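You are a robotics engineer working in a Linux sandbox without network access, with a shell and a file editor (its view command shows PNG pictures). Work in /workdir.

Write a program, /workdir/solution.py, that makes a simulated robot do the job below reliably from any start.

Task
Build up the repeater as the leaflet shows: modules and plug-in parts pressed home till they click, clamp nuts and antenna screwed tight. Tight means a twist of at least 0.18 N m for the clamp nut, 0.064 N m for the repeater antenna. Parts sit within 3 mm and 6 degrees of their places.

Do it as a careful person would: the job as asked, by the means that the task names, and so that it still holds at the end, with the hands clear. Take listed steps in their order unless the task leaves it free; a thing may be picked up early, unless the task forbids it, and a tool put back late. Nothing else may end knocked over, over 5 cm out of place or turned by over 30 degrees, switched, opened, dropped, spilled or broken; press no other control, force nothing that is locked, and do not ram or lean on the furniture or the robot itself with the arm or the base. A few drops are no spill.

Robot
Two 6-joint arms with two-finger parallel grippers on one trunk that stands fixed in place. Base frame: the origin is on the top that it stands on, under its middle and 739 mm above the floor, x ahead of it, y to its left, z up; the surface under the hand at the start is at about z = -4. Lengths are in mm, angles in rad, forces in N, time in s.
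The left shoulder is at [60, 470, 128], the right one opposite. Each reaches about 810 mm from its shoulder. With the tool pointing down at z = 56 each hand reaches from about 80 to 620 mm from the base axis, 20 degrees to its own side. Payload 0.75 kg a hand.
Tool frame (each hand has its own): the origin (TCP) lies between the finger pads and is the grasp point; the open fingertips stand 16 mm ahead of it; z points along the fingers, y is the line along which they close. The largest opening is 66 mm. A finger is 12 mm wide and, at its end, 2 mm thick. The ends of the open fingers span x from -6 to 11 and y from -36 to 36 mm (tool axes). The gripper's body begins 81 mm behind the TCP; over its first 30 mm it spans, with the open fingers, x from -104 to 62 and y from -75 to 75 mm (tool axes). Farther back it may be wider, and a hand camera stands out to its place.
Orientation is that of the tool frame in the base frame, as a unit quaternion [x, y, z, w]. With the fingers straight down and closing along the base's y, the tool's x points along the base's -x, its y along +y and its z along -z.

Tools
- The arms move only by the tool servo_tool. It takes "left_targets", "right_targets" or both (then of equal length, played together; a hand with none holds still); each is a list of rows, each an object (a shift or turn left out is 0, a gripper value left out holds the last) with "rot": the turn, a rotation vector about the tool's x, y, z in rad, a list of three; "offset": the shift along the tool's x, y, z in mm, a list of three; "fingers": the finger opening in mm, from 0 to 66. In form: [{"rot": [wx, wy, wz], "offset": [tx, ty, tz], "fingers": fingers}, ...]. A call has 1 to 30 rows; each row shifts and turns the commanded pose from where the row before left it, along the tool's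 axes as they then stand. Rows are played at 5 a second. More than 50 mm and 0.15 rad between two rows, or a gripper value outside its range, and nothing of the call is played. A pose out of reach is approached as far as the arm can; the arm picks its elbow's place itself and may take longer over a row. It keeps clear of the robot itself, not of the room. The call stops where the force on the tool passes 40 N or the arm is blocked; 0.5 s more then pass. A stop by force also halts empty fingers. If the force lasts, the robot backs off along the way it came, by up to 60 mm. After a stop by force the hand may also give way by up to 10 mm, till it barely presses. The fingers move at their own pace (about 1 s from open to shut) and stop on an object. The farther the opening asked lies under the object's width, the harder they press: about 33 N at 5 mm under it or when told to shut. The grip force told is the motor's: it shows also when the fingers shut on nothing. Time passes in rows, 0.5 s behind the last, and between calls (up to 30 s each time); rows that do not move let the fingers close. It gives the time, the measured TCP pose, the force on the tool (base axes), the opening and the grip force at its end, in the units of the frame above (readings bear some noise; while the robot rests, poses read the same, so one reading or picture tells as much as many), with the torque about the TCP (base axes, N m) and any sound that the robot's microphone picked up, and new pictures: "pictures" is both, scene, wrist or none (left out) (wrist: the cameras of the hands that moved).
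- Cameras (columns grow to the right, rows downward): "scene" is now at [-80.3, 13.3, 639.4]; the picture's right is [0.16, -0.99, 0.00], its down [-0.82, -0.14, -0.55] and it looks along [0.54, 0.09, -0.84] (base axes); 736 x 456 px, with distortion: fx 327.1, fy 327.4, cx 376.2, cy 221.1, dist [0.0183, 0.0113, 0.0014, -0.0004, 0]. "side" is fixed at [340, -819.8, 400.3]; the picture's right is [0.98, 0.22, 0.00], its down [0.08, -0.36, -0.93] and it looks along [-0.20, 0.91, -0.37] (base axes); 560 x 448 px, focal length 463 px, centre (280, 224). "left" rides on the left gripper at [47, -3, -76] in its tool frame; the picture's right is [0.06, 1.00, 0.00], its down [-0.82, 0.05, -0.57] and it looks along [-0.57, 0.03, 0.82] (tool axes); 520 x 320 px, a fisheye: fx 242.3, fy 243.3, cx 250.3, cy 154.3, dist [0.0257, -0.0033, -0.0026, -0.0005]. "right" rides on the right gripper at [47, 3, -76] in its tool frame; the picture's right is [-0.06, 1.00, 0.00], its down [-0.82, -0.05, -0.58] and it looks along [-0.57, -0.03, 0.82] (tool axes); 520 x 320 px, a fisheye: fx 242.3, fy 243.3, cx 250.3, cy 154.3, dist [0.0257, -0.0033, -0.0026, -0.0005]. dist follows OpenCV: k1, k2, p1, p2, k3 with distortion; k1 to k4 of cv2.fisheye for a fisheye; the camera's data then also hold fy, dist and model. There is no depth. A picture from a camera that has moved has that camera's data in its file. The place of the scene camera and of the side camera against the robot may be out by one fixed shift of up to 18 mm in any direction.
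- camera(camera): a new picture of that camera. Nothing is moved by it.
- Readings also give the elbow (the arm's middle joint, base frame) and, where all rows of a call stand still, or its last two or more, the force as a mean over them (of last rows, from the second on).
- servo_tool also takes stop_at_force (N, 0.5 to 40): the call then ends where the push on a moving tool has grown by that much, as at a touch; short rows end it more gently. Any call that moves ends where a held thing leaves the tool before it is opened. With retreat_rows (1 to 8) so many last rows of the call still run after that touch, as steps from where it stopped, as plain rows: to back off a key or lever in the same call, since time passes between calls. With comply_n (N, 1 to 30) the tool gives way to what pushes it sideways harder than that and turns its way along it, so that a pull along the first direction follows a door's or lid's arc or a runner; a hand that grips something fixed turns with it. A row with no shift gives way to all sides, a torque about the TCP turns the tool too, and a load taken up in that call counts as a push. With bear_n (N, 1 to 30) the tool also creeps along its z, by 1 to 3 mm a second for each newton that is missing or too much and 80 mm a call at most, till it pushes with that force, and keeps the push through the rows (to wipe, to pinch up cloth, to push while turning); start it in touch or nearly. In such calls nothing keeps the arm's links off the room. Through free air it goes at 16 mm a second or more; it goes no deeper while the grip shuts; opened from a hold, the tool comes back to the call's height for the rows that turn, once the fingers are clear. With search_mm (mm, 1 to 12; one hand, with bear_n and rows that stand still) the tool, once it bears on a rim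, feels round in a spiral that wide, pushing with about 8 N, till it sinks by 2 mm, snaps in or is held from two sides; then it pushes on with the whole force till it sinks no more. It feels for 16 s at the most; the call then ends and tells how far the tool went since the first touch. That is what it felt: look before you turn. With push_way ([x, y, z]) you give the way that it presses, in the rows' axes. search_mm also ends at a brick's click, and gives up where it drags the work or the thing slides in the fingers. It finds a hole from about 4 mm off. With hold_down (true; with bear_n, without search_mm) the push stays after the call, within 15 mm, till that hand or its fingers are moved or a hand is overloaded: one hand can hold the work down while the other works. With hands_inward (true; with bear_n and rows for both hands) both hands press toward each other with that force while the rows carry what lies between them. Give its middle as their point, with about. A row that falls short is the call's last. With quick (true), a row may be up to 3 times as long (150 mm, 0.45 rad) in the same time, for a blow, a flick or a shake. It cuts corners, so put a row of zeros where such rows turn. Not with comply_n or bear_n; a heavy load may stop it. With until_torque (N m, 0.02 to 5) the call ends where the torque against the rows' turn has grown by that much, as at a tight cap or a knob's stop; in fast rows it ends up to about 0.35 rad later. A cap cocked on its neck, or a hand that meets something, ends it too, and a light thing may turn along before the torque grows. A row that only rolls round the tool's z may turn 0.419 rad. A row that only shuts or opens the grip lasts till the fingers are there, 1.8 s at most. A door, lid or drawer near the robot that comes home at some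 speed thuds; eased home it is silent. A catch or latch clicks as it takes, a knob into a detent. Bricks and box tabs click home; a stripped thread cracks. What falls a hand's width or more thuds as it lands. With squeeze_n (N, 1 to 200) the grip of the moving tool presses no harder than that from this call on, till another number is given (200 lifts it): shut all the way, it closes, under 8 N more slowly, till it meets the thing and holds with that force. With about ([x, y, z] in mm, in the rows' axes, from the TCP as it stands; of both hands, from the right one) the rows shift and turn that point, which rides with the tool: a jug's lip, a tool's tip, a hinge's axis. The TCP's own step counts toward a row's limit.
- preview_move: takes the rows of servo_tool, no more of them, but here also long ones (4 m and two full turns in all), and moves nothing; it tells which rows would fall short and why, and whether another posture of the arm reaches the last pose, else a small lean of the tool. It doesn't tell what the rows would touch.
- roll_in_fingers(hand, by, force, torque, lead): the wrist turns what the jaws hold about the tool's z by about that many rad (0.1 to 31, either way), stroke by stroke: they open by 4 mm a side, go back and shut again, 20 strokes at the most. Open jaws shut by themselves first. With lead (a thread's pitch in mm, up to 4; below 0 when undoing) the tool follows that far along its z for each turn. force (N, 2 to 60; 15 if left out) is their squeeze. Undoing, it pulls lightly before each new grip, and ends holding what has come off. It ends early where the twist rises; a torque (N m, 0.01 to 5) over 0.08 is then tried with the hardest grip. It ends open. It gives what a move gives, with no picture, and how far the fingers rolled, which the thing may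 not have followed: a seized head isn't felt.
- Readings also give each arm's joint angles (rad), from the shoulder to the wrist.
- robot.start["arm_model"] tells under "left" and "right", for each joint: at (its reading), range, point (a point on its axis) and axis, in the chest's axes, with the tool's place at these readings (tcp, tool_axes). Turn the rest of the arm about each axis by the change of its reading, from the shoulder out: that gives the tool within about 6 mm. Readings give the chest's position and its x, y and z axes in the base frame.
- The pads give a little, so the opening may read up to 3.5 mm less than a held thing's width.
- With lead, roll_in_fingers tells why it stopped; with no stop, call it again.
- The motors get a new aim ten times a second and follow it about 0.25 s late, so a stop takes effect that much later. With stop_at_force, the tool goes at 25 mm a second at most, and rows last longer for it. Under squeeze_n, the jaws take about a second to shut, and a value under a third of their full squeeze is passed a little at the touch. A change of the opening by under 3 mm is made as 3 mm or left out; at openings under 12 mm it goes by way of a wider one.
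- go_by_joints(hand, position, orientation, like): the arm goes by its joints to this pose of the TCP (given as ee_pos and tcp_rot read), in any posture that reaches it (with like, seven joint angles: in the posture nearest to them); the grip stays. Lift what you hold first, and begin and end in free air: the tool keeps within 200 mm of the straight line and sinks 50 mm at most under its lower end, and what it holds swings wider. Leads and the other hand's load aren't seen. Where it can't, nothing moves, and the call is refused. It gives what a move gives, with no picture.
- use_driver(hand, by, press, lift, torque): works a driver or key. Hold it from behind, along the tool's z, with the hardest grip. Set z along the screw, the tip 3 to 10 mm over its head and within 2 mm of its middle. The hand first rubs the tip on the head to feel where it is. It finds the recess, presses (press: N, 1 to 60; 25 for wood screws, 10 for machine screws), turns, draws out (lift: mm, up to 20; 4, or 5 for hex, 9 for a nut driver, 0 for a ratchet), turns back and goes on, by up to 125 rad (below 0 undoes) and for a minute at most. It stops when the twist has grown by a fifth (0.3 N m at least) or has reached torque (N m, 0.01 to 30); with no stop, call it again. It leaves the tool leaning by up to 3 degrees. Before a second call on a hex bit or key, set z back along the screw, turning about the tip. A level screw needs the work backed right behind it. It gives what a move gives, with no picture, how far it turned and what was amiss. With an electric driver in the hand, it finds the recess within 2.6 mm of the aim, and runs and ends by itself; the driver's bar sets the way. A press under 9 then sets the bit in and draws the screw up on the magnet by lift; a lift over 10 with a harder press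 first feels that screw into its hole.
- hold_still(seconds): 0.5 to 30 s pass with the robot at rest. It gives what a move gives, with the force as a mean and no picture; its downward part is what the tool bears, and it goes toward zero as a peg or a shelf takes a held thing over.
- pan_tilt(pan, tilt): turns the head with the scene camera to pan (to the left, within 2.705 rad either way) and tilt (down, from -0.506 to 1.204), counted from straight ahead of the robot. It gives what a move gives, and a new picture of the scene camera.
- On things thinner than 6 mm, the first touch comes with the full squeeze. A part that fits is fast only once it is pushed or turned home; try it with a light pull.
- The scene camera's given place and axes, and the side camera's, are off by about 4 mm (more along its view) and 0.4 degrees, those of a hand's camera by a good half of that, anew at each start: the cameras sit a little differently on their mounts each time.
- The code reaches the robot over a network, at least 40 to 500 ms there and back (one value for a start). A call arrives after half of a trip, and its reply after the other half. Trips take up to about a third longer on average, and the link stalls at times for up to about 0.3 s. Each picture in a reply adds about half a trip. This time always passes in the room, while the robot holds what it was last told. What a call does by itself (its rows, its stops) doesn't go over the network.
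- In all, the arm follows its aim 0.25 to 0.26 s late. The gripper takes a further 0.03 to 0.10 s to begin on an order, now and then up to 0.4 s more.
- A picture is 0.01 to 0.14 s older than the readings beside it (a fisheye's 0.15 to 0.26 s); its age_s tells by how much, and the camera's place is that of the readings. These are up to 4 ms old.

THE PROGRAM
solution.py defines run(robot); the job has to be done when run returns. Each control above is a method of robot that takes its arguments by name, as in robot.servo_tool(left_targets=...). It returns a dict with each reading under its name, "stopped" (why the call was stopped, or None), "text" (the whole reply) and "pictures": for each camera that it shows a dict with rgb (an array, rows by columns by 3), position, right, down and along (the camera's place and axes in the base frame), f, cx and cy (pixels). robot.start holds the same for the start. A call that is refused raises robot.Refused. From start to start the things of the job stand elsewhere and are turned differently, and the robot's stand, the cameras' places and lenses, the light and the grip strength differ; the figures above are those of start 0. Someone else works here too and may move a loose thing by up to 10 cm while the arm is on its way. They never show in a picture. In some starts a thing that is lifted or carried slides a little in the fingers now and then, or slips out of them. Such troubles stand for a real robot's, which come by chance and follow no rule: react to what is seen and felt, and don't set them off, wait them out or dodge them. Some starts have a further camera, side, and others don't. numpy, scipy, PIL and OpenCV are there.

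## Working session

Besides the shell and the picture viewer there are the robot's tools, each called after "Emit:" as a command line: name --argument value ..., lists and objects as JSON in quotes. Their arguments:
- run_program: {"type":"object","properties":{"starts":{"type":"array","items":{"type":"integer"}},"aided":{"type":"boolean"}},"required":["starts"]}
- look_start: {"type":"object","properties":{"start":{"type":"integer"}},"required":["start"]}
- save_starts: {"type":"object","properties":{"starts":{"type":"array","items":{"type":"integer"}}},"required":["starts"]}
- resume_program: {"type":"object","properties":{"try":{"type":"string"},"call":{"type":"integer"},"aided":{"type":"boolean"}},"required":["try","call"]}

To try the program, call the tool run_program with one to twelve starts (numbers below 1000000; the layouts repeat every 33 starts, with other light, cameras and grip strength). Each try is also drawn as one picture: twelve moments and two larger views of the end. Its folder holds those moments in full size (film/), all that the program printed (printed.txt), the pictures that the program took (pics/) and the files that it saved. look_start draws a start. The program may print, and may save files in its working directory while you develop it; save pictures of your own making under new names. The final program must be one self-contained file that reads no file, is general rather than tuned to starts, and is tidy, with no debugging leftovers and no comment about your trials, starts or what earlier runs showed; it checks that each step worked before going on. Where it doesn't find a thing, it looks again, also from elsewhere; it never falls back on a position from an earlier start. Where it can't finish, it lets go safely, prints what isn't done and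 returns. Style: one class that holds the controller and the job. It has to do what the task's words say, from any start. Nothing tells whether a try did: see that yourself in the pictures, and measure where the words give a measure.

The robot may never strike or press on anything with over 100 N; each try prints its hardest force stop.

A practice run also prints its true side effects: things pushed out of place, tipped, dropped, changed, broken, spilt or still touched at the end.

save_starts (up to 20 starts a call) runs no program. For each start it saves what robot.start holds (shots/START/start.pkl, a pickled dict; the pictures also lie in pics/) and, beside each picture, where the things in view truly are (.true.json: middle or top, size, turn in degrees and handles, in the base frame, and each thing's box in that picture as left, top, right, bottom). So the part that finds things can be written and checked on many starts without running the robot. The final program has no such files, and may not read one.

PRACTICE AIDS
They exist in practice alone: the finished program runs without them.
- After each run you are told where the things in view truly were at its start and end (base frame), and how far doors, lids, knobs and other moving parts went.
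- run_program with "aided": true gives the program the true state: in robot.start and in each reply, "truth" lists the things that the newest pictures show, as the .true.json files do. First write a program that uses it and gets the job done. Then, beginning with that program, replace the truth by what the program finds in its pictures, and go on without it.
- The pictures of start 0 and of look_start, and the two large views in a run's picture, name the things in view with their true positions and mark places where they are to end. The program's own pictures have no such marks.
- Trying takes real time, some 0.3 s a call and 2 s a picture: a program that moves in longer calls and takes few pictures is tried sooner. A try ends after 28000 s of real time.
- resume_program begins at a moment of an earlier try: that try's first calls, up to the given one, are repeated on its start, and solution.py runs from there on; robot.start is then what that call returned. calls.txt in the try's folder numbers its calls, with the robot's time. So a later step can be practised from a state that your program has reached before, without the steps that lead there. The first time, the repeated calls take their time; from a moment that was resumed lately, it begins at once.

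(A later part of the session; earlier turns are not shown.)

```bash
cd /workdir && cat src/p3_vision.py
```

```text
# ---------------------------------------------------------------- pictures

PAINTS = {
    "red": (128, 42, 36), "blue": (45, 67, 124), "green": (42, 87, 47), "yellow": (176, 142, 33),
    "orange": (174, 80, 36), "purple": (79, 49, 112), "teal": (42, 113, 112), "pink": (185, 93, 120),
    "brown": (76, 50, 37), "beige": (182, 164, 123), "gold": (176, 150, 102),
    "light": None, "dark": None, "any": None, "warm": None,
}
PAINT_NAMES = list(PAINTS)


def make_view(picture):
    """A picture with its lens and the camera's pose as the robot reads it."""
    left, _, right = np.linalg.svd(np.stack([picture[k] for k in ("right", "down", "along")], 1))
    rgb, fisheye = np.asarray(picture["rgb"], np.float32), picture.get("model") == "fisheye"
    v, u = np.indices(rgb.shape[:2])
    return balanced(Record(
        rgb=rgb, pose=pose_of(picture["position"], left @ right),
        focal=np.array([picture["f"], picture.get("fy", picture["f"])]), centre=np.array([picture["cx"], picture["cy"]]),
        dist=np.array(picture.get("dist", np.zeros(5)), float), fisheye=fisheye, slopes={}, leniency=0.3,
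        clear=np.hypot(u - picture["cx"], v - picture["cy"]) * fisheye < 1.09 * picture["f"]))


def balanced(view):
    """Takes the colour cast out of a view, by the grey things on the bench."""
    pixels = np.argwhere(view.clear[::6, ::6])[:, ::-1] * 6
    colours = view.rgb[pixels[:, 1], pixels[:, 0]]
    colours = colours[(rays_of(view, pixels)[:, 2] < -0.5) & (abs(chroma(colours)) < 0.11)
                      & (colours.min(1) > 65) & (colours.max(1) < 250)]
    cast = np.median(colours / colours.mean(1, keepdims=True), 0) if len(colours) > 40 else 1
    view.rgb = cv2.GaussianBlur(view.rgb / cast, (0, 0), 0.7)
    return view


def project(view, points):
    """Pixels of points that are given in the camera's frame."""
    x, y, z = np.moveaxis(points, -1, 0)
    k = view.dist
    if view.fisheye:
        r = np.hypot(x, y) + 1e-9
        angle = np.minimum(np.arctan2(r, z), 1.6)
        a2 = angle * angle
        gain = angle * (1 + a2 * (k[0] + a2 * (k[1] + a2 * (k[2] + a2 * k[3])))) / r
        u, v = x * gain, y * gain
    else:
        x, y = x / np.maximum(z, 1), y / np.maximum(z, 1)
        r2 = np.minimum(x * x + y * y, 3.5)
        gain = 1 + r2 * (k[0] + r2 * (k[1] + r2 * k[4]))
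        u = x * gain + 2 * k[2] * x * y + k[3] * (r2 + 2 * x * x)
        v = y * gain + k[2] * (r2 + 2 * y * y) + 2 * k[3] * x * y
    return np.stack([u, v], -1) * view.focal + view.centre


def pixels_of(view, points):
    return project(view, place(inverse(view.pose), points))


def rays_of(view, pixels):
    """Directions in the base frame along which pixels look."""
    matrix = np.array([[view.focal[0], 0, view.centre[0]], [0, view.focal[1], view.centre[1]], [0, 0, 1]])
    undistort = cv2.fisheye.undistortPoints if view.fisheye else cv2.undistortPoints
    flat = undistort(np.asarray(pixels, float).reshape(-1, 1, 2), matrix, view.dist).reshape(-1, 2)
    return unit(np.c_[flat, np.ones(len(flat))] @ view.pose[:3, :3].T)


def lookup(image, pixels):
    """Values of the nearest pixels; zero outside the image."""
    u, v = np.rint(pixels[..., 0]).astype(int), np.rint(pixels[..., 1]).astype(int)
    inside = (u >= 2) & (v >= 2) & (u < image.shape[1] - 2) & (v < image.shape[0] - 2)
    return image[v * inside, u * inside] * inside


def sample(image, pixels):
    return cv2.remap(image, pixels.astype(np.float32), None, cv2.INTER_LINEAR, borderMode=cv2.BORDER_REPLICATE)


def chroma(rgb):
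    """Hue and saturation as a complex number that shading leaves alone."""
    r, g, b = np.moveaxis(np.asarray(rgb, np.float32), -1, 0)
    return (r - (g + b) / 2 + 0.866j * (g - b)) / (r + g + b + 25)


def likeness(rgb, paint):
    """Is about one higher on the paint than beside it."""
    if paint == "warm":
        return 2 * (chroma(rgb) / chroma(PAINTS["beige"])).real
    if PAINTS[paint] is None:
        light = 3 * np.log(rgb.mean(-1) + 12)
        return -light - 6 * np.clip(abs(chroma(rgb)) - 0.05, 0, 0.25) if paint == "dark" else light
    ratio = chroma(rgb) / chroma(PAINTS[paint])
    return np.clip(1.3 * (ratio.real - 2 * np.maximum(abs(ratio.imag) - 0.1, 0)), 0, 1.2)


# ---------------------------------------------------------------- models

def strokes(start, end, front, back, paint, radius=0.0, spacing=2.5):
    """Samples of an edge that shows while its front face is seen and its back face is not."""
    start, end = np.array(start, float), np.array(end, float)
    length = np.linalg.norm(end - start)
    count = int(np.clip(round(length / spacing), 1, 16))
    points = start + np.outer((np.arange(count) + 0.8) / (count + 0.6), end - start)
    rest = np.r_[unit(end - start), front, back, radius, length / count, PAINT_NAMES.index(paint), 1]
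    return np.c_[points, np.tile(rest, (count, 1))]


def model(*pieces, mirrors=()):
    """Edges to fit, boxes that fill space and those that may screen the edges, of one or more pieces together.

    Mirrors are edges of bare metal walls: while those are upright, they look like the table.
    """
    edges = []
    for piece in pieces:
        others = [box for other in pieces if other is not piece and piece.boxes for box in other.boxes]
        points, others = piece.edges[:, None, :3], np.reshape(others, (-1, 2, 3))
        edges.append(piece.edges[~((points > others[:, 0] - 0.2) & (points < others[:, 1] + 0.2)).all(2).any(1)])
    boxes = [box for piece in pieces for box in piece.boxes]
    return Record(edges=np.vstack(edges), boxes=boxes, screens=boxes * (sum(bool(piece.boxes) for piece in pieces) > 1),
                  radius=norm(np.abs(boxes).max(1)).max() + 2, mirrors=mirrors)


def weighted(piece, weight):
    """The piece, with edges that count more or less than others."""
    piece.edges[:, 15] = weight
    return piece


def mark(corners, paint):
    """A flat patch; its corners run anticlockwise as it is seen."""
    corners = np.array(corners, float)
    normal = unit(np.cross(corners[1] - corners[0], corners[2] - corners[1]))
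    return Record(boxes=[], edges=np.vstack(
        [strokes(a, b, normal, -normal, paint, spacing=2) for a, b in zip(corners, np.roll(corners, -1, 0))]))


def oblong(middle, width, height, paint, across=EX, up=EY):
    return mark([middle + i * width / 2 * across + j * height / 2 * up
                 for i, j in ((-1, -1), (1, -1), (1, 1), (-1, 1))], paint)


def disc(middle, diameter, paint, up=EY):
    count = int(np.clip(diameter * 1.5, 10, 24))
    angles = np.arange(count)[:, None] * 2 * np.pi / count
    return mark(middle + diameter / 2 / np.cos(np.pi / count) * (np.cos(angles) * EX + np.sin(angles) * up), paint)


def solid(low, high):
    return Record(edges=np.zeros((0, 16)), boxes=[np.array([low, high], float)])


def block(width, depth, foot, top, paint, rounding=0.0, x=0.0, y=0.0):
    """A box with rounded edges."""
    middle, half = np.array([x, y, (foot + top) / 2]), np.array([width, depth, top - foot]) / 2
    edges = []
    for front, back in itertools.permutations([EX, EY, EZ, -EX, -EY, -EZ], 2):
        along = np.cross(front, back)
        if along.any():
            centre, reach = middle + (front + back) * (half - rounding), along * (half - rounding)
            edges.append(strokes(centre - reach, centre + reach, front, back, paint, rounding))
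    return Record(edges=np.vstack(edges), boxes=[np.array([middle - half, middle + half])])


def rod(diameters, levels, paint, x=0.0, y=0.0):
    """An upright round body with these diameters at these levels."""
    diameters, centres = np.broadcast_to(diameters, len(levels)), np.array([(x, y, z) for z in levels], float)
    edges = [np.vstack([strokes(*centres[ends], 0 * EX, 0 * EX, paint, spacing=2) for ends in ([0, -1], [-1, 0])])]
    edges[0][:, 12] = np.interp(edges[0][:, 2], levels, diameters) / 2
    for end, facing in ((-1, 1), (0, -1)):
        near = disc(centres[end], diameters[end], paint, facing * EY).edges
        near[:, 9:12] = unit(near[:, :3] - centres[end])
        far = np.c_[near[:, :3], -near[:, 3:6], near[:, 9:12], near[:, 6:9], near[:, 12:]]
        edges += [near, far]
    halves = np.outer(diameters[1:] + diameters[:-1], EX + EY) / 4
    return Record(edges=np.vstack(edges), boxes=list(np.stack([centres[:-1] - halves, centres[1:] + halves], 1)[::-1]))


def band(diameter, levels):
    """The edges of a round wall alone."""
    edges = rod(diameter, levels, "light").edges
    edges[:, 9:12] = -edges[:, 6:9]
    return edges[abs(edges[:, 8]) < 0.5]


def hidden(eye, points, boxes, margin, inside):
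    """Which points have a box, grown by the margin, between them and the eye, or else lie inside one if that counts."""
    way = 1 / (eye - points + 1e-9).T
    result = np.zeros(len(points), bool)
    for low, high in boxes:
        near, far = (low - margin - points).T * way, (high + margin - points).T * way
        enter, leave = np.maximum.reduce(list(np.minimum(near, far))), np.minimum.reduce(list(np.maximum(near, far)))
        result |= (enter < leave) & ((leave if inside else enter) > 0) & (enter < 1)
    return result


def unhidden(eye, points, hiders):
    """Which points the eye sees past the (model, pose) hiders."""
    seen = np.ones(len(points), bool)
    if not len(points):
        return seen
    middle = points.mean(0)
    way, breadth = eye - middle, norm(points - middle).max()
    for shape, pose in hiders:
        offset = pose[:3, 3] - middle
        if norm(offset - way * np.clip(offset @ way / (way @ way), 0, 1)) < breadth + shape.radius:
            into = inverse(pose)
            seen &= ~hidden(place(into, eye), place(into, points), shape.boxes, 1.0, True)
    return seen


def outline(sight):
    """The edge samples of a model that a view shows, and how they move with the model."""
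    view, edges = sight.view, sight.model.edges
    if tipped(sight.pose):
        edges = np.vstack([edges, *sight.model.mirrors])
    pose = inverse(sight.camera) @ sight.pose
    eye = inverse(pose)[:3, 3]
    gaze = unit(edges[:, :3] - eye)
    front, back = dot(gaze, edges[:, 6:9]), dot(gaze, edges[:, 9:12])
    flat = dot(edges[:, 6:9], edges[:, 9:12]) < -0.9
    shown = (front <= np.where(flat, -0.2, 0)) & (back >= 0)
    edges, gaze = edges[shown], gaze[shown]
    outward = unit(np.cross(gaze, edges[:, 3:6]))
    own = edges[:, :3] + outward * edges[:, 12:13]
    points = place(pose, own)
    pixels = project(view, points)
    keep = lookup(view.clear, pixels) & ~hidden(eye, own, sight.model.screens, 0.15, False)
    whole = edges[keep, 13].sum()
    keep[keep] = unhidden(sight.camera[:3, 3], place(sight.pose, own[keep]), sight.hiders)
    edges, points, pixels = edges[keep], points[keep], pixels[keep]
    flow = np.stack([project(view, points + 0.01 * axis) - pixels for axis in np.eye(3)], -1) / 0.01
    tangent = np.einsum("nij,nj->ni", flow, edges[:, 3:6] @ pose[:3, :3].T)
    flow = np.concatenate([flow, np.cross((points - pose[:3, 3])[:, None], flow)], -1)
    return Record(pixels=pixels, normals=unit(np.c_[-tangent[:, 1], tangent[:, 0]]), flow=flow,
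                  weights=np.minimum(norm(tangent) * edges[:, 13] / 4, 1) * edges[:, 15],
                  paints=edges[:, 14].astype(int), unhidden=edges[:, 13].sum() / (whole + 1e-9))


def find_edges(view, line, reach):
    """How far along its normal each sample's edge lies in the picture, and how clear it is."""
    span = int(np.ceil(reach.max())) + 4
    steps = np.arange(-span, span + 0.1, 0.5)
    colours = sample(view.rgb, line.pixels[:, None] + line.normals[:, None] * steps[:, None])
    fall = np.zeros(colours.shape[:2])
    for index in np.unique(line.paints):
        level = likeness(colours[line.paints == index], PAINT_NAMES[index])
        drop = level[:, :-6] - level[:, 6:]
        fall[line.paints == index, 3:-3] = abs(drop) if PAINT_NAMES[index] == "any" else drop
    change = norm(np.log((colours[:, :-6] + 12) / (colours[:, 6:] + 12)))
    fall[:, 3:-3] = np.maximum(fall[:, 3:-3], view.leniency * np.tanh(2.5 * change))
    peak = (fall >= np.roll(fall, 1, 1)) & (fall >= np.roll(fall, -1, 1)) & (abs(steps) <= reach[:, None])
    merit = np.where(peak, np.tanh(1.5 * fall) * np.exp(-0.7 * (steps / reach[:, None]) ** 2), 0)
    rows = np.arange(len(merit))
    best = np.clip(merit.argmax(1), 6, len(steps) - 7)
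    near = colours[rows[:, None], best[:, None] + np.arange(-6, 7)]
    level = dot(near, (near[:, 3] - near[:, 9])[:, None])
    slope = level[:, :-2] - level[:, 2:]
    top = slope[:, 2:-2].argmax(1) + 2
    before, at, after = (slope[rows, top + k] for k in (-1, 0, 1))
    fine = np.clip(0.5 * (before - after) / np.minimum(before - 2 * at + after, -1e-6), -1, 1)
    clarity = np.clip((fall[rows, best] - 0.12) / 0.35, 0, 1) * (merit[rows, best] > 0)
    return steps[best] + 0.5 * (top - 5 + fine), clarity


def edge_field(view, paint):
    """For each pixel the direction in which the paint ends nearby, as a complex number."""
    if paint not in view.slopes:
        level = cv2.GaussianBlur(likeness(view.rgb, paint).astype(np.float32), (0, 0), 1.3)
        slope = -(cv2.Sobel(level, -1, 1, 0) + 1j * cv2.Sobel(level, -1, 0, 1))
        view.slopes[paint] = (slope / np.hypot(abs(slope), 0.7) * view.clear).astype(np.complex64)
    return view.slopes[paint]


def agreement(view, line, shifts, skip):
    """How much of an outline lies on edges after each shift of its samples, of which some are skipped."""
    pixels, normals, weights, paints = (a[::skip] for a in (line.pixels, line.normals, line.weights, line.paints))
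    score, pixels = np.zeros(len(shifts)), pixels + shifts
    for index in np.unique(paints):
        some = paints == index
        slope = lookup(edge_field(view, PAINT_NAMES[index]), pixels[:, some]) * (normals[some] @ [1, -1j])
        along = abs(slope.real) if PAINT_NAMES[index] == "any" else slope.real
        score += np.maximum(along - abs(slope.imag), 0) @ weights[some] * skip
    return score


def rough_guesses(sights, lines, flows, count):
    """The likeliest parameters, from a grid along the directions that move the picture most."""
    flow = np.concatenate(flows)
    _, sizes, ways = np.linalg.svd(flow.reshape(-1, flow.shape[-1]) / np.sqrt(len(flow)), full_matrices=False)
    wide = min(int((sizes > 1.6).sum()), 4)
    if not wide:
        return [np.zeros(flow.shape[-1])]
    pitch = max(2.2, (np.prod(5 * sizes[:wide]) / 24000) ** (1 / wide))
    axes = [np.arange(-int(2.6 * size / pitch), int(2.6 * size / pitch) + 1) * pitch for size in sizes[:wide]]
    grid = np.stack(np.meshgrid(*axes), -1).reshape(-1, wide)
    grid = grid[np.linalg.norm(grid / sizes[:wide], axis=1) <= 2.9]
    trials = (grid / sizes[:wide]) @ ways[:wide]
    score, skip = np.zeros(len(trials)), 1 + len(flow) // 170
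    for sight, line, flow in zip(sights, lines, flows):
        score += agreement(sight.view, line, np.tensordot(trials, flow[::skip], (1, 2)), skip)
    score = score / (sum(line.weights.sum() for line in lines) + 1e-9) - 0.006 * dot(trials, trials)
    guesses, floor = [], 0.7 * score.max()
    while len(guesses) < count and (not guesses or score.max() > floor):
        best = score.argmax()
        guesses.append(trials[best])
        score[np.linalg.norm(grid - grid[best], axis=1) < 2.5 * pitch] = -np.inf
    return guesses


def sight_of(view, shape, pose, camera=None, hiders=()):
    """A model at a pose as a view should show it; hiders are (model, pose) pairs."""
    return Record(view=view, model=shape, pose=pose, camera=view.pose if camera is None else camera, hiders=hiders)


def fit(sights_at, spread, tries=3):
    """Finds the parameters for which the sights that sights_at() lists match their pictures.

    The spread tells how far the parameters may be from zero: one deviation for each, or a
    root of their covariance. The share in the result is the part of the edges that was found.
    """
    root = np.diag(spread) if np.ndim(spread) == 1 else np.asarray(spread)
    size = root.shape[1]

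    def relative(scaled):
        return [inverse(sight.camera) @ sight.pose for sight in sights_at(root @ scaled)]

    base = relative(np.zeros(size))
    moves = np.stack([[difference(a, b) * 1e3 for a, b in zip(relative(1e-3 * axis), base)]
                      for axis in np.eye(size)], -1)

    def settle(scaled):
        for reach in (6, 4, 3, 2.5, 2.5):
            tolerance = max(0.3 * reach, 0.8)
            stiffness, pull = np.zeros((size, size)), np.zeros(size)
            found, sought = [], []
            for sight, move in zip(sights_at(root @ scaled), moves):
                line = outline(sight)
                sought.append(line.weights.sum())
                if not len(line.pixels):
                    found.append(0.0)
                    continue
                gaps, clarity = find_edges(sight.view, line, np.full(len(line.pixels), reach))
                slopes = np.einsum("ni,nij->nj", line.normals, line.flow) @ move
                weights = line.weights * clarity / (1 + (gaps / tolerance) ** 2) ** (1 if reach > 3 else 2)
                weights = weights / (0.25 + 0.01 * weights.sum())
                stiffness += slopes.T @ (slopes * weights[:, None])
                pull += slopes.T @ (gaps * weights)
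                found.append((line.weights * clarity / (1 + (gaps / 1.2) ** 4)).sum())
            scaled = scaled + np.linalg.solve(stiffness + np.eye(size), pull - scaled)
        found, sought = np.array(found), np.array(sought)
        return Record(x=root @ scaled, cov=root @ np.linalg.inv(stiffness + np.eye(size)) @ root.T,
                      share=found.sum() / (sought.sum() + 1), shares=found / (sought + 1),
                      found=found, sought=sought, strain=np.linalg.norm(scaled))

    sights = sights_at(np.zeros(len(root)))
    lines = [outline(sight) for sight in sights]
    guesses = [np.zeros(size)]
    if tries and sum(len(line.pixels) for line in lines):
        guesses = rough_guesses(sights, lines, [line.flow @ move for line, move in zip(lines, moves)], tries)
    return max(map(settle, guesses), key=lambda result: result.share - 0.004 * result.strain ** 2)


def plan_of(view, frame, xs, ys):
    """The picture redrawn from above on the frame's xy plane, and where the view has that plane clear."""
    x, y = np.meshgrid(xs, ys)
    points = place(inverse(view.pose) @ frame, np.c_[x.ravel(), y.ravel(), 0 * x.ravel()]).reshape(*x.shape, 3)
    pixels = project(view, points)
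    return sample(view.rgb, pixels), lookup(view.clear, pixels) & (points[..., 2] > 0)


def cover(view, hulls, margin):
    """Marks the convex hulls of sets of points, in the camera's frame, as not clear."""
    covered = np.zeros(view.clear.shape, np.uint8)
    for points in hulls:
        cv2.fillConvexPoly(covered, cv2.convexHull(np.rint(project(view, points)).astype(np.int32)), 1)
    view.clear &= cv2.dilate(covered, cv2.getStructuringElement(cv2.MORPH_ELLIPSE, (2 * margin + 1,) * 2)) == 0
    view.slopes.clear()
```

```bash
cd /workdir && cat src/p5b_find.py src/p6b_search.py
```

```text
RESTING, LEANING = np.array([3, 3, 0.9, 0.01, 0.01, 0.08]), np.array([3, 3, 5, 0.2, 0.2, 0.1])
GRID = 4.0


def glance(view, shape, pose, reach, hiders=(), plane=(EX, EY)):
    """Slides a model in a plane by up to the reach; gives the best agreement with the picture, and its pose."""
    line = outline(sight_of(view, shape, pose, hiders=hiders))
    if len(line.pixels) < 8:
        return 0.0, pose
    pitch = 2.0 / np.median(norm(line.flow[:, 0, :3]))
    steps = np.arange(-int(reach / pitch), int(reach / pitch) + 1) * pitch
    slides = np.stack(np.meshgrid(steps, steps), -1).reshape(-1, 2) @ plane
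    skip = 1 + len(line.pixels) // 90
    scores = agreement(view, line, np.tensordot(slides @ view.pose[:3, :3], line.flow[::skip, :, :3], (1, 2)), skip)
    return scores.max() / (line.weights.sum() + 3) * line.unhidden ** 0.5, shift(*slides[scores.argmax()]) @ pose


def markings(views, part, pose, hiders):
    """How well the painted and the bare spots bear out a module's front and its top, each from -1 to 1."""
    points, normals = place(pose, part.spots[:, :3]), part.spots[:, 3:6] @ pose[:3, :3].T
    votes, counts, bare, axes = 0, 1, chroma((100, 96, 88)), abs(part.spots[:, 4:6])
    for view in views:
        pixels, eye = pixels_of(view, points), view.pose[:3, 3]
        seen = (dot(unit(eye - points), normals) > 0.25) & lookup(view.clear, pixels) & unhidden(eye, points, hiders)
        strength = ((chroma(sample(view.rgb, pixels[None])[0]) - bare) / (chroma(PAINTS[part.paint]) - bare)).real
        votes += seen * np.clip((strength - 0.23) / 0.14, -1, 1) * part.spots[:, 6] @ axes
        counts += seen @ axes
    return votes / counts


def plainness(views, part, pose):
    """How well the ends of a nut or knob bear out a pose, from -1 to 1: the top is plain, the underside is not."""
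    nutlike, votes = part.kind == "nut", [0.0]
    radii, levels, limit = (np.arange(4.8, 10.6, 0.4), (4, 14), 0.05) if nutlike else (np.arange(-6, 7, 3), (0, 17), 0.65)
    spokes = np.outer(np.exp(np.arange(32) * np.pi / 16 * 1j), radii)
    for view in views:
        facing = unit(place(inverse(pose), view.pose[:3, 3]) - part.middle)[2]
        points = place(pose, np.dstack([spokes.real, spokes.imag, np.full(spokes.shape, levels[int(facing > 0)])]))
        level = np.log(sample(view.rgb, pixels_of(view, points)).reshape(8, 4, -1, 3).mean((1, 3)) + 8)
        ripple = np.median((level[:, 4:] + level[:, :-4] - 2 * level[:, 2:-2]).max(1))
        if abs(facing) > 0.55:
            votes.append(np.sign(facing) * np.clip(2 - 2 * ripple / limit, -1, 0.3 if nutlike and abs(facing) > 0.95 else 0.8))
    return max(votes, key=abs)


def credit(view, part, pose, hiders):
    """How far a fit is to be believed: less where the paint doesn't keep to its outline or much is hidden."""
    line = outline(sight_of(view, part.model, pose, hiders=hiders))
    own = np.isin(line.paints, [PAINT_NAMES.index(part.paint), PAINT_NAMES.index("any")])
    if not own.any():
        return 0.55 * line.unhidden
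    inset = np.clip(2.5 * norm(line.flow[own, :1, :3]), 1.5, 4) * line.normals[own]
    found = chroma(sample(view.rgb, line.pixels[own] + np.array([-inset, inset])))
    if PAINTS[part.paint] is None:
        return min(1, 0.3 + np.mean(abs(found[0]) < 0.085)) * line.unhidden ** 0.6
    ratio = found / chroma(PAINTS[part.paint])
    within, beyond = np.mean((abs(np.angle(ratio)) < 0.2) & (abs(ratio) > [[0.35], [0.6]]) & (abs(ratio) < 1.45), 1)
    return min(1, 0.3 + 1.4 * within) * min(1, 1.1 - beyond) * line.unhidden ** 0.2


def refit(views, part, pose, spread, hiders=(), tries=2):
    """The part's pose near a guess; the spread is that of shifts of its middle and of turns about it."""
    middle, back = pose @ shift(*part.middle), shift(*-part.middle)

    def sights_at(x):
        errors = shift(*np.r_[x[6:], 0, 0, 0].reshape(-1, 3).T)
        return [sight_of(view, part.model, nudged(middle, x) @ back, error @ view.pose, hiders)
                for view, error in zip(views, errors)]

    root = np.eye(3 + 3 * len(views))
    root[:6, :6] = np.diag(spread) if np.ndim(spread) == 1 else spread
    result = fit(sights_at, root, tries)
    result.pose = nudged(middle, result.x) @ back
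    return result


def best_of(views, part, poses, reach, spread, hiders=(), plane=(EX, EY), unlikely=lambda pose: 0):
    """Fits from the few poses that look likeliest at a glance at the last view."""
    guesses = sorted((glance(views[-1], part.model, pose, reach, hiders, plane) for pose in poses),
                     key=lambda guess: unlikely(guess[1]) - guess[0])
    return [refit(views, part, pose, spread, hiders, 0) for _, pose in guesses[:3 + len(poses) // 15]]


def unsound(part, pose, supports):
    """Whether the part can't rest so: sunk in the bench, on its pins on the table, or with nothing near under it."""
    skin, middle = place(pose, part.balls[:, :3]), place(pose, part.middle)
    # A module may also stick between the walls of its bay.
    under, lowest = np.r_[middle + (skin - middle) * (1.15 if part.kind == "module" else 0.9), [middle]], skin[:, 2].min()
    borne = lowest - on_top(under, supports)[:, 2] < 6 + BAR_REST * (part.kind == "bar")
    low, high = part.model.boxes[0]
    core = balls_at(pose, np.array(list(itertools.product(*zip(low + 3.5, high - 3.5), [0]))))
    on_pins = part.kind in FLAT_PLUGS and pose[2, 2] > 0.8
    sunk = any((shape is TABLE and lowest < frame[2, 3] + (9 if on_pins else -3))
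               or ((shape is CHASSIS or shape is TRAY) and clearance(core, [(shape, frame)]) < -1) for shape, frame in supports)
    return sunk or not (borne[-1] or (borne[:-1] & borne[-2::-1]).any())


def on_end(part, pose):
    return abs(pose[2, part.size.argmax()]) > 0.8


def propped(part, pose):
    """Poses in which the part leans on something with one of its four sides."""
    pivot = shift(*part.middle)
    poses = np.array([pose @ pivot @ turn("xyz"[axis], angle) @ inverse(pivot)
                      for axis in np.argsort(abs(pose[2, :3]))[:2] for angle in (-0.55, 0.55)])
    levels = place(np.r_[[pose], poses], part.balls[:, :3])[..., 2].min(1)
    return shift(z=0.8 * (levels[0] - levels[1:])) @ poses


def recognise(views, part, feet, reach, hiders=(), guesses=()):
    """The likeliest way for the part to rest near one of some points on its supports, or near a guess.

    The result's belief tells how well the pictures bear it out, and sure whether they tell its ends apart.
    """
    flips, poses = {"module": "xyz", "nut": "x", "knob": "x"}.get(part.kind, ""), []
    step = np.clip(0.045 * norm(views[-1].pose[:3, 3] - feet[0]) / part.size.max(), 0.05, 0.3)
    for foot, rest in itertools.product(feet, part.rests[::1 + (part.kind in ("module", "knob"))] + part.stands):
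        turns = max(len(part.twins) if abs(rest[2, 2]) > 0.9 else 1, 2 if flips else 1)
        poses += list(shift(*foot) @ turn("z", np.arange(0, 6.28 / turns, step)) @ rest)

    def flatness(pose):
        return max(((pose @ part.twins)[:, 2, :3] @ rest[2, :3]).max() for rest in part.rests)

    def unlikely(pose):
        return 0.15 * (part.holder is None and flatness(pose) < 0.7)

    def merit(result):
        result.belief = result.share * max(credit(view, part, result.pose, hiders) for view in views)
        result.belief *= 0.5 if unsound(part, result.pose, hiders) else min(0.3 + result.sought.sum() / 13, 1)
        return result.belief * result.sought.sum() / (result.sought.sum() + 4) - unlikely(result.pose)

    def ends(result):
        if part.kind == "module":
            return markings(views, part, result.pose, hiders)
        return np.full(2, plainness(views, part, result.pose))

    best = max(best_of(views, part, poses, reach, RESTING, hiders, unlikely=unlikely), key=merit)
    best = max(best, *(refit(views, part, pose, RESTING, hiders) for pose in (*guesses, best.pose)), key=merit)
    if 0.4 * (not guesses) < best.belief < 0.8:
        poses = [*guesses, best.pose, *(propped(part, best.pose) if guesses else ())]
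        leaning = max((refit(views, part, pose, LEANING, hiders, 3) for pose in poses), key=merit)
        best = leaning if leaning.belief > best.belief + 0.12 else best
    told = not flips
    if flips:
        body = part.model.boxes[0][:, 2].mean()
        pivot = shift(z=body if tipped(best.pose) else min(part.middle[2], body))
        results = [best] + [refit(views, part, best.pose @ pivot @ turn(axis, np.pi) @ inverse(pivot), RESTING, hiders, 1)
                            for axis in flips]
        best = max(results, key=lambda result: merit(result) + 0.15 * ends(result).sum())
        collared = part.kind == "nut" and tipped(best.pose) and merit(best) > min(map(merit, results)) + 0.08
        told = collared or ends(best).min() > 0.45
    plain = flatness(best.pose) > 0.97 and part.kind != "antenna" and not on_end(part, best.pose)
    best.sure = told and (plain or len(views) > 1)
    return best


def on_top(points, supports):
    """The points, raised or lowered to the highest of the (model, pose) supports at each."""
    level = np.full(points.shape[:-1], -np.inf)
    for shape, pose in supports:
        own, flat = place(inverse(pose), points), np.argsort(abs(pose[2, :3]))[:2]
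        for box in shape.boxes:
            over = ((own[..., flat] > box[0, flat]) & (own[..., flat] < box[1, flat])).all(-1)
            level[over] = np.maximum(level[over], place(pose, box)[:, 2].max())
    return np.concatenate([points[..., :2], level[..., None]], -1)


def lies_on(upper, lower):
    """Whether one part lies higher than another and reaches over it."""
    def overlaps(part, other):
        core = place(part.pose, part.middle + 0.75 * (part.balls[:, :3] - part.middle))
        return np.isfinite(on_top(core, [(other.model, other.pose)])[:, 2]).any()

    return (place(upper.pose, upper.middle)[2] > place(lower.pose, lower.middle)[2] + 2
            and (overlaps(upper, lower) or overlaps(lower, upper)))


def drape(view, ground, hiders):
    """The view's colours on a grid of points, and how much each of them counts."""
    points = place(inverse(view.pose), ground)
    pixels = project(view, points)
    seen = lookup(view.clear, pixels) & (points[..., 2] > 0)
    seen[seen] = unhidden(view.pose[:3, 3], ground[seen], hiders)
    steepness = (view.pose[2, 3] - ground[..., 2]) / norm(points)
    return sample(view.rgb, pixels), np.float32(seen * np.maximum(steepness - 0.3, 0) * (300 / norm(points)) ** 2)


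def paint_map(drapes, ground, paint):
    """How much each point of the grid stands out in the paint from its surroundings at the same height."""
    total, tiers = 0, np.rint(ground[..., 2] - ground[..., 2].min())
    gain = np.where((tiers == TRAY_AT[2]) & (paint == "light"), 4, 1)
    plain = PAINTS[paint] is None or paint in ("beige", "brown")
    for colours, weights in drapes:
        level = np.float32(likeness(colours, paint))
        for tier, limit in itertools.product(np.unique(tiers), (np.inf, 1, 0.5) if plain else ()):
            some = np.float32((tiers == tier) & (weights > 0) & (abs(level) < limit))
            level -= (tiers == tier) * cv2.blur(level * some, (31, 31)) / (cv2.blur(some, (31, 31)) + 1e-4)
        greyness = np.clip(1.8 - 14 * abs(chroma(colours)), 0, 1) if PAINTS[paint] is None else 1
        total += weights * greyness * np.clip(gain * level, 0, 1.5)
    return total / (sum(weights for _, weights in drapes) + 0.01)


def blobs(image, part, count):
    """The cells of a paint map in which the part's footprint stands out most; thin, longer streaks don't count."""
    width, length = np.sort(part.size)[1:] / 2 / GRID
    x, y = np.mgrid[(slice(-int(length) - 4, int(length) + 5),) * 2]
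    yaws = np.arange(0, np.pi, min(0.2, 0.6 * width / length))[:, None, None]
    along, across = abs(x * np.cos(yaws) + y * np.sin(yaws)), abs(y * np.cos(yaws) - x * np.sin(yaws))
    if part.kind != "module":
        image = image - np.max([cv2.morphologyEx(image, cv2.MORPH_OPEN, np.uint8(line))
                                for line in (along < length + 3.5) & (across < 0.5)], 0)
    score = np.zeros_like(image)
    for out in np.maximum(along - length, across - width):
        inner, ring = out < 0, (out > 1) & (out < 4)
        score = np.maximum(score, cv2.filter2D(image, -1, inner / inner.sum() - 0.8 * ring / ring.sum()))
    peaks = np.argwhere((score == ndimage.maximum_filter(score, int(width + length) + 1)) & (score > 0.06))
    return peaks[np.argsort(-score[tuple(peaks.T)])[:count]]


def find_grip(view, part, tool, grips, expected):
    """How a part sits in the fingers, and whether it has left the grips that it had so far."""
    def merit(result):
        return result.found.sum() / (result.sought.sum() + 8)

    spread = np.kron(np.eye(2), tool[:3, :3]) * [1.5, 0.6, 1.5, 0.012, 0.02, 0.012]
    stays, grip = max(((refit([view], part, tool @ grip, spread), grip) for grip in grips),
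                      key=lambda pair: merit(pair[0]) - 0.004 * pair[0].strain ** 2)
    if stays.share > expected - 0.08 and stays.strain < 2.5:
        return stays, False
    x, z, angle = (a.ravel() for a in np.meshgrid(range(-18, 19, 6), range(-12, 25, 6), np.arange(-24, 25, 8) * DEG))
    pivot = tool @ shift(*PAD)
    poses = pivot @ shift(x, 0, z) @ turn("y", angle) @ shift(*-PAD) @ grip
    poses = poses[(abs(place(inverse(poses), pivot[:3, 3]) - part.middle) < part.size / 2 + 7).all(1)]

    def unlikely(pose):
        step = step_of(inverse(pivot) @ pose @ inverse(grip) @ shift(*PAD))
        return ({"bar": 0.015, "antenna": 0.008}.get(part.kind, 0.004) * norm(step[:3])
                + (1.2 if part.kind == "knob" else 0.4) * norm(step[3:]))

    loose = spread * [2, 1, 2, 1, 2.5, 1]
    slid = best_of([view], part, poses, 3.5, loose, plane=tool[:3, :3:2].T, unlikely=unlikely)
    best = max(stays, *slid, key=lambda result: merit(result) - unlikely(result.pose) + 0.03 * (result is stays))
    if part.kind in FLAT_PLUGS:
        reverse = refit([view], part, best.pose @ shift(z=part.top) @ turn("y", np.pi), loose)
        best = reverse if merit(reverse) > merit(best) + 0.15 else best
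    return best, True


def plumbed(view, part, pose, known):
    """The pose, moved along the line of sight to where the part is if it has at most slid down from a known pose."""
    middle = place(pose, part.middle)
    sight, step = unit(middle - view.pose[:3, 3]), place(known, part.middle) - middle
    weighed = sight * (1, 1, 2 if norm(np.cross(sight, step)) < 2.2 else 0.03)
    return shift(*sight * (weighed @ step) / (weighed @ sight)) @ pose

    # ------------------------------------------------------------ finding the parts

    def supports(self, part):
        """The wide things that the part may rest on, as (model, pose) pairs."""
        return [(TABLE, self.bench()), *self.hiders()[:2], *self.pads] + [
            (other.model, other.pose) for other in self.parts[:4] if other.pose is not None and other is not part]

    def is_taken(self, part, pose):
        """Whether the part's middle would lie in the body of one that is already fast."""
        fast = [(Record(boxes=other.model.boxes[:1]), other.pose) for other in self.parts if other.seated]
        return clearance(balls_at(pose, np.r_[part.middle, 1][None]), fast) < 0

    def feet(self, part, point):
        """Points near this one at each height at which the part may rest there."""
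        around = point + max(0.4 * np.median(part.size), 12) * np.array([0 * EX, EX, -EX, EY, -EY])
        levels = on_top(around, self.supports(part))[:, 2]
        if part.kind == "bar":
            return [at(*point[:2], z) for z in np.unique([levels.max(), *self.bench()[2, 3] + (0, BAR_REST)])]
        stacked = np.maximum(levels, on_top(around, self.hiders(part))[:, 2])
        return [at(*point[:2], z) for z in np.unique([*levels, stacked[0], stacked.max()])]

    def survey(self):
        """Looks the whole bench over with the head's camera and the hands', each time from other sides."""
        self.park()
        self.command("pan_tilt", pan=0.1, tilt=1.1)
        scene, again = self.last_view("scene"), self.state[BENCH_PLACE].any()
        if again:
            self.register(scene)
        elif not self.find_bench(scene):
            raise RuntimeError("the chassis and the tray are not seen")
        views = []
        for hand, outlooks in OUTLOOKS.items():
            for x, y, bearing in outlooks + again * self.dice.uniform(-50, 50, np.shape(outlooks)):
                views.append(self.look_at([hand], place(self.bench(), at(x, y, 10)), 300, bearing=bearing * DEG))
        for view in filter(None, views):
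            view.pose = self.camera_of(view, self.state)
        return [scene, *filter(None, views)]

    def search(self, parts, views):
        """Gives each of these parts the pose that the views bear out best, or else only a trace of where it may be."""
        lasts = {part.name: [] if part.pose is None else [part.pose] for part in parts}
        for part in parts:
            part.pose = None
        x, y = np.meshgrid(np.arange(-600, 720, GRID), np.arange(-420, 360, GRID))
        ground = on_top(place(self.bench(), np.dstack([x, y, 0 * x])), self.supports(parts[0]))
        parts = sorted(parts, key=lambda part: (part.size.max() < 100, part.holder is None, PAINTS[part.paint] is None,
                                                -part.size.max()))
        for height, group in itertools.groupby(parts, lambda part: 22 if part.size.max() > 100 else 8):
            drapes = [drape(view, ground + height * EZ, self.bodies()[1:]) for view in views]
            for part in group:
                hints = [place(pose, part.middle) for pose in lasts[part.name]]
                hints += [] if part.holder is None else [place(self.tray(), part.holder)]
                hints = [np.unravel_index(norm((ground - point)[..., :2]).argmin(), x.shape) for point in hints]
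                others = [(other.model, other.pose) for other in self.parts if other.pose is not None
                          and (PAINTS[part.paint] is None or other.paint == part.paint)]
                image = sum(paint_map(drapes, ground, tint) for tint in part.tints)
                cells = [(i, j) for i, j in (*hints, *blobs(image, part, 24))
                         if all(norm(ground[i, j, :2] - point[:2]) > 22 for point in part.ruled_out)
                         and clearance(np.r_[ground[i, j] + height * EZ, 0][None], others) > 2]
                best, part.trace = 0.4, shift(*ground[cells[0]]) @ part.rests[0] if cells else None
                for (rank, (i, j)), choice in itertools.product(enumerate(cells), range(min(len(views), 2))):
                    if best > 0.84 - 0.005 * rank:
                        break
                    view = views[np.argsort([-weights[i - 2:i + 3, j - 2:j + 3].sum() for _, weights in drapes])[choice]]
                    result = recognise([view], part, self.feet(part, ground[i, j]), 1.3 * height, self.hiders(part),
                                       lasts[part.name] if (i, j) in hints[:1] else ())
                    merit = result.belief - 0.005 * rank + 0.2 * ((i, j) in hints and result.belief > 0.55)
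                    if merit > best and not self.is_taken(part, result.pose):
                        best, part.pose = merit + 0.04, result.pose
                for view in views:
                    view.slopes.clear()

    def take_stock(self):
        """Finds the bench, the parts and the pad that the clamp bar lies on."""
        self.search(self.parts, self.survey())
        for part in self.parts:
            if part.kind == "bar" and part.pose is not None:
                pose = shift(*part.pose[:2, 3], self.bench()[2, 3] + BAR_REST) @ turn("z", heading(part.pose[:2, 0]))
                self.pads = [(BAR_PAD, pose)]

    def inspect(self, part, views):
        """Looks closely at a part, from more sides till it is clear how it lies; gives the belief in that, if any."""
        looks, sides, belief = [], [], 0.0
        standing = self.chassis() @ part.seat @ shift(z=part.proud)
        for count in range(5):
            point = place(part.pose, part.middle)
            toward = unit(min((shoulder - point for shoulder in SHOULDERS.values()), key=norm)) - 1.3 * sum(sides)
            aslant = max(unit(part.sides @ part.pose[:3, :3].T), key=lambda side: side[:2] @ toward[:2] - 9 * (side[2] < 0.2))
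            sides.append(aslant if count or on_end(part, part.pose) else EZ)
            view = self.look_at(HANDS, point, 125 + part.size.max() / 2, sides[-1], without=part)
            if view is None:
                break
            looks.append(view)
            guesses = [pose for pose in (part.pose, standing) if norm(place(pose, part.middle) - point) < 30]
            result = recognise(looks[-3:], part, self.feet(part, point), 14, self.hiders(part), guesses)
            belief = result.belief * (not self.is_taken(part, result.pose))
            if belief < min(0.36 + 0.1 * count, 0.54):
                break
            part.pose = result.pose
            part.sure = result.sure or self.in_seat(part)
            if part.sure and belief > (self.enough_for(part) if count else 0.78):
                self.check_neighbours(part, view)
                return belief
        views += looks[-1:]
        return belief * (belief > 0.56)

    def enough_for(self, part):
        """The belief that settles where a part is. Much on the bench is grey, so a grey part needs more."""
        return 0.56 if part.sure and (PAINTS[part.paint] or self.in_seat(part)) else 0.68

    def check_neighbours(self, part, view):
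        """Brings the poses of the other loose parts in a close view up to date."""
        for other in self.parts:
            if other is part or other.seated or other.pose is None or norm((other.pose - view.pose)[:3, 3]) > 260:
                continue
            last, result = other.pose, refit([view], other, other.pose, RESTING * 1.5, self.hiders(other))
            if result.sought[0] > 20 and result.share > 0.55:
                other.pose = result.pose
            elif result.sought[0] > 20 and result.share < 0.3:
                self.search([other], [view])
                if other.pose is None or norm((other.pose - last)[:3, 3]) > 130:
                    other.pose = last

    def locate(self, part):
        """Finds a part: where it was last, else nearby, else anywhere. A weak find counts if there is no better one."""
        views, last, finds = [], part.pose, [(0.0, None)]

        def confirmed():
            point, belief = place(part.pose, part.middle), self.inspect(part, views)
            if belief > self.enough_for(part):
                part.ruled_out.clear()
                return True
            part.ruled_out.append(point)
            finds.append((belief, part.pose))
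            return False

        def found(tries):
            for _ in range(tries * bool(views)):
                self.search([part], views)
                if part.pose is None or confirmed():
                    return part.pose is not None
            return False

        if last is not None:
            if confirmed():
                return
            if not finds[-1][0]:
                part.ruled_out.pop()
            point = on_top(place(last, part.middle[None]), self.supports(part))[0]
            views += filter(None, [self.look_at(HANDS, point, 260, bearing=bearing) for bearing in (-1.6, 1.6)])
            if found(2):
                return
        views = self.survey()
        if found(2):
            return
        self.search([other for other in self.parts if not other.seated], views)
        if not found(3):
            part.ruled_out = part.ruled_out[2:] if part.pose is not None else []
            _, part.pose = max(finds, key=lambda find: find[0])
            if part.pose is None:
                raise RuntimeError("it is not seen")
```

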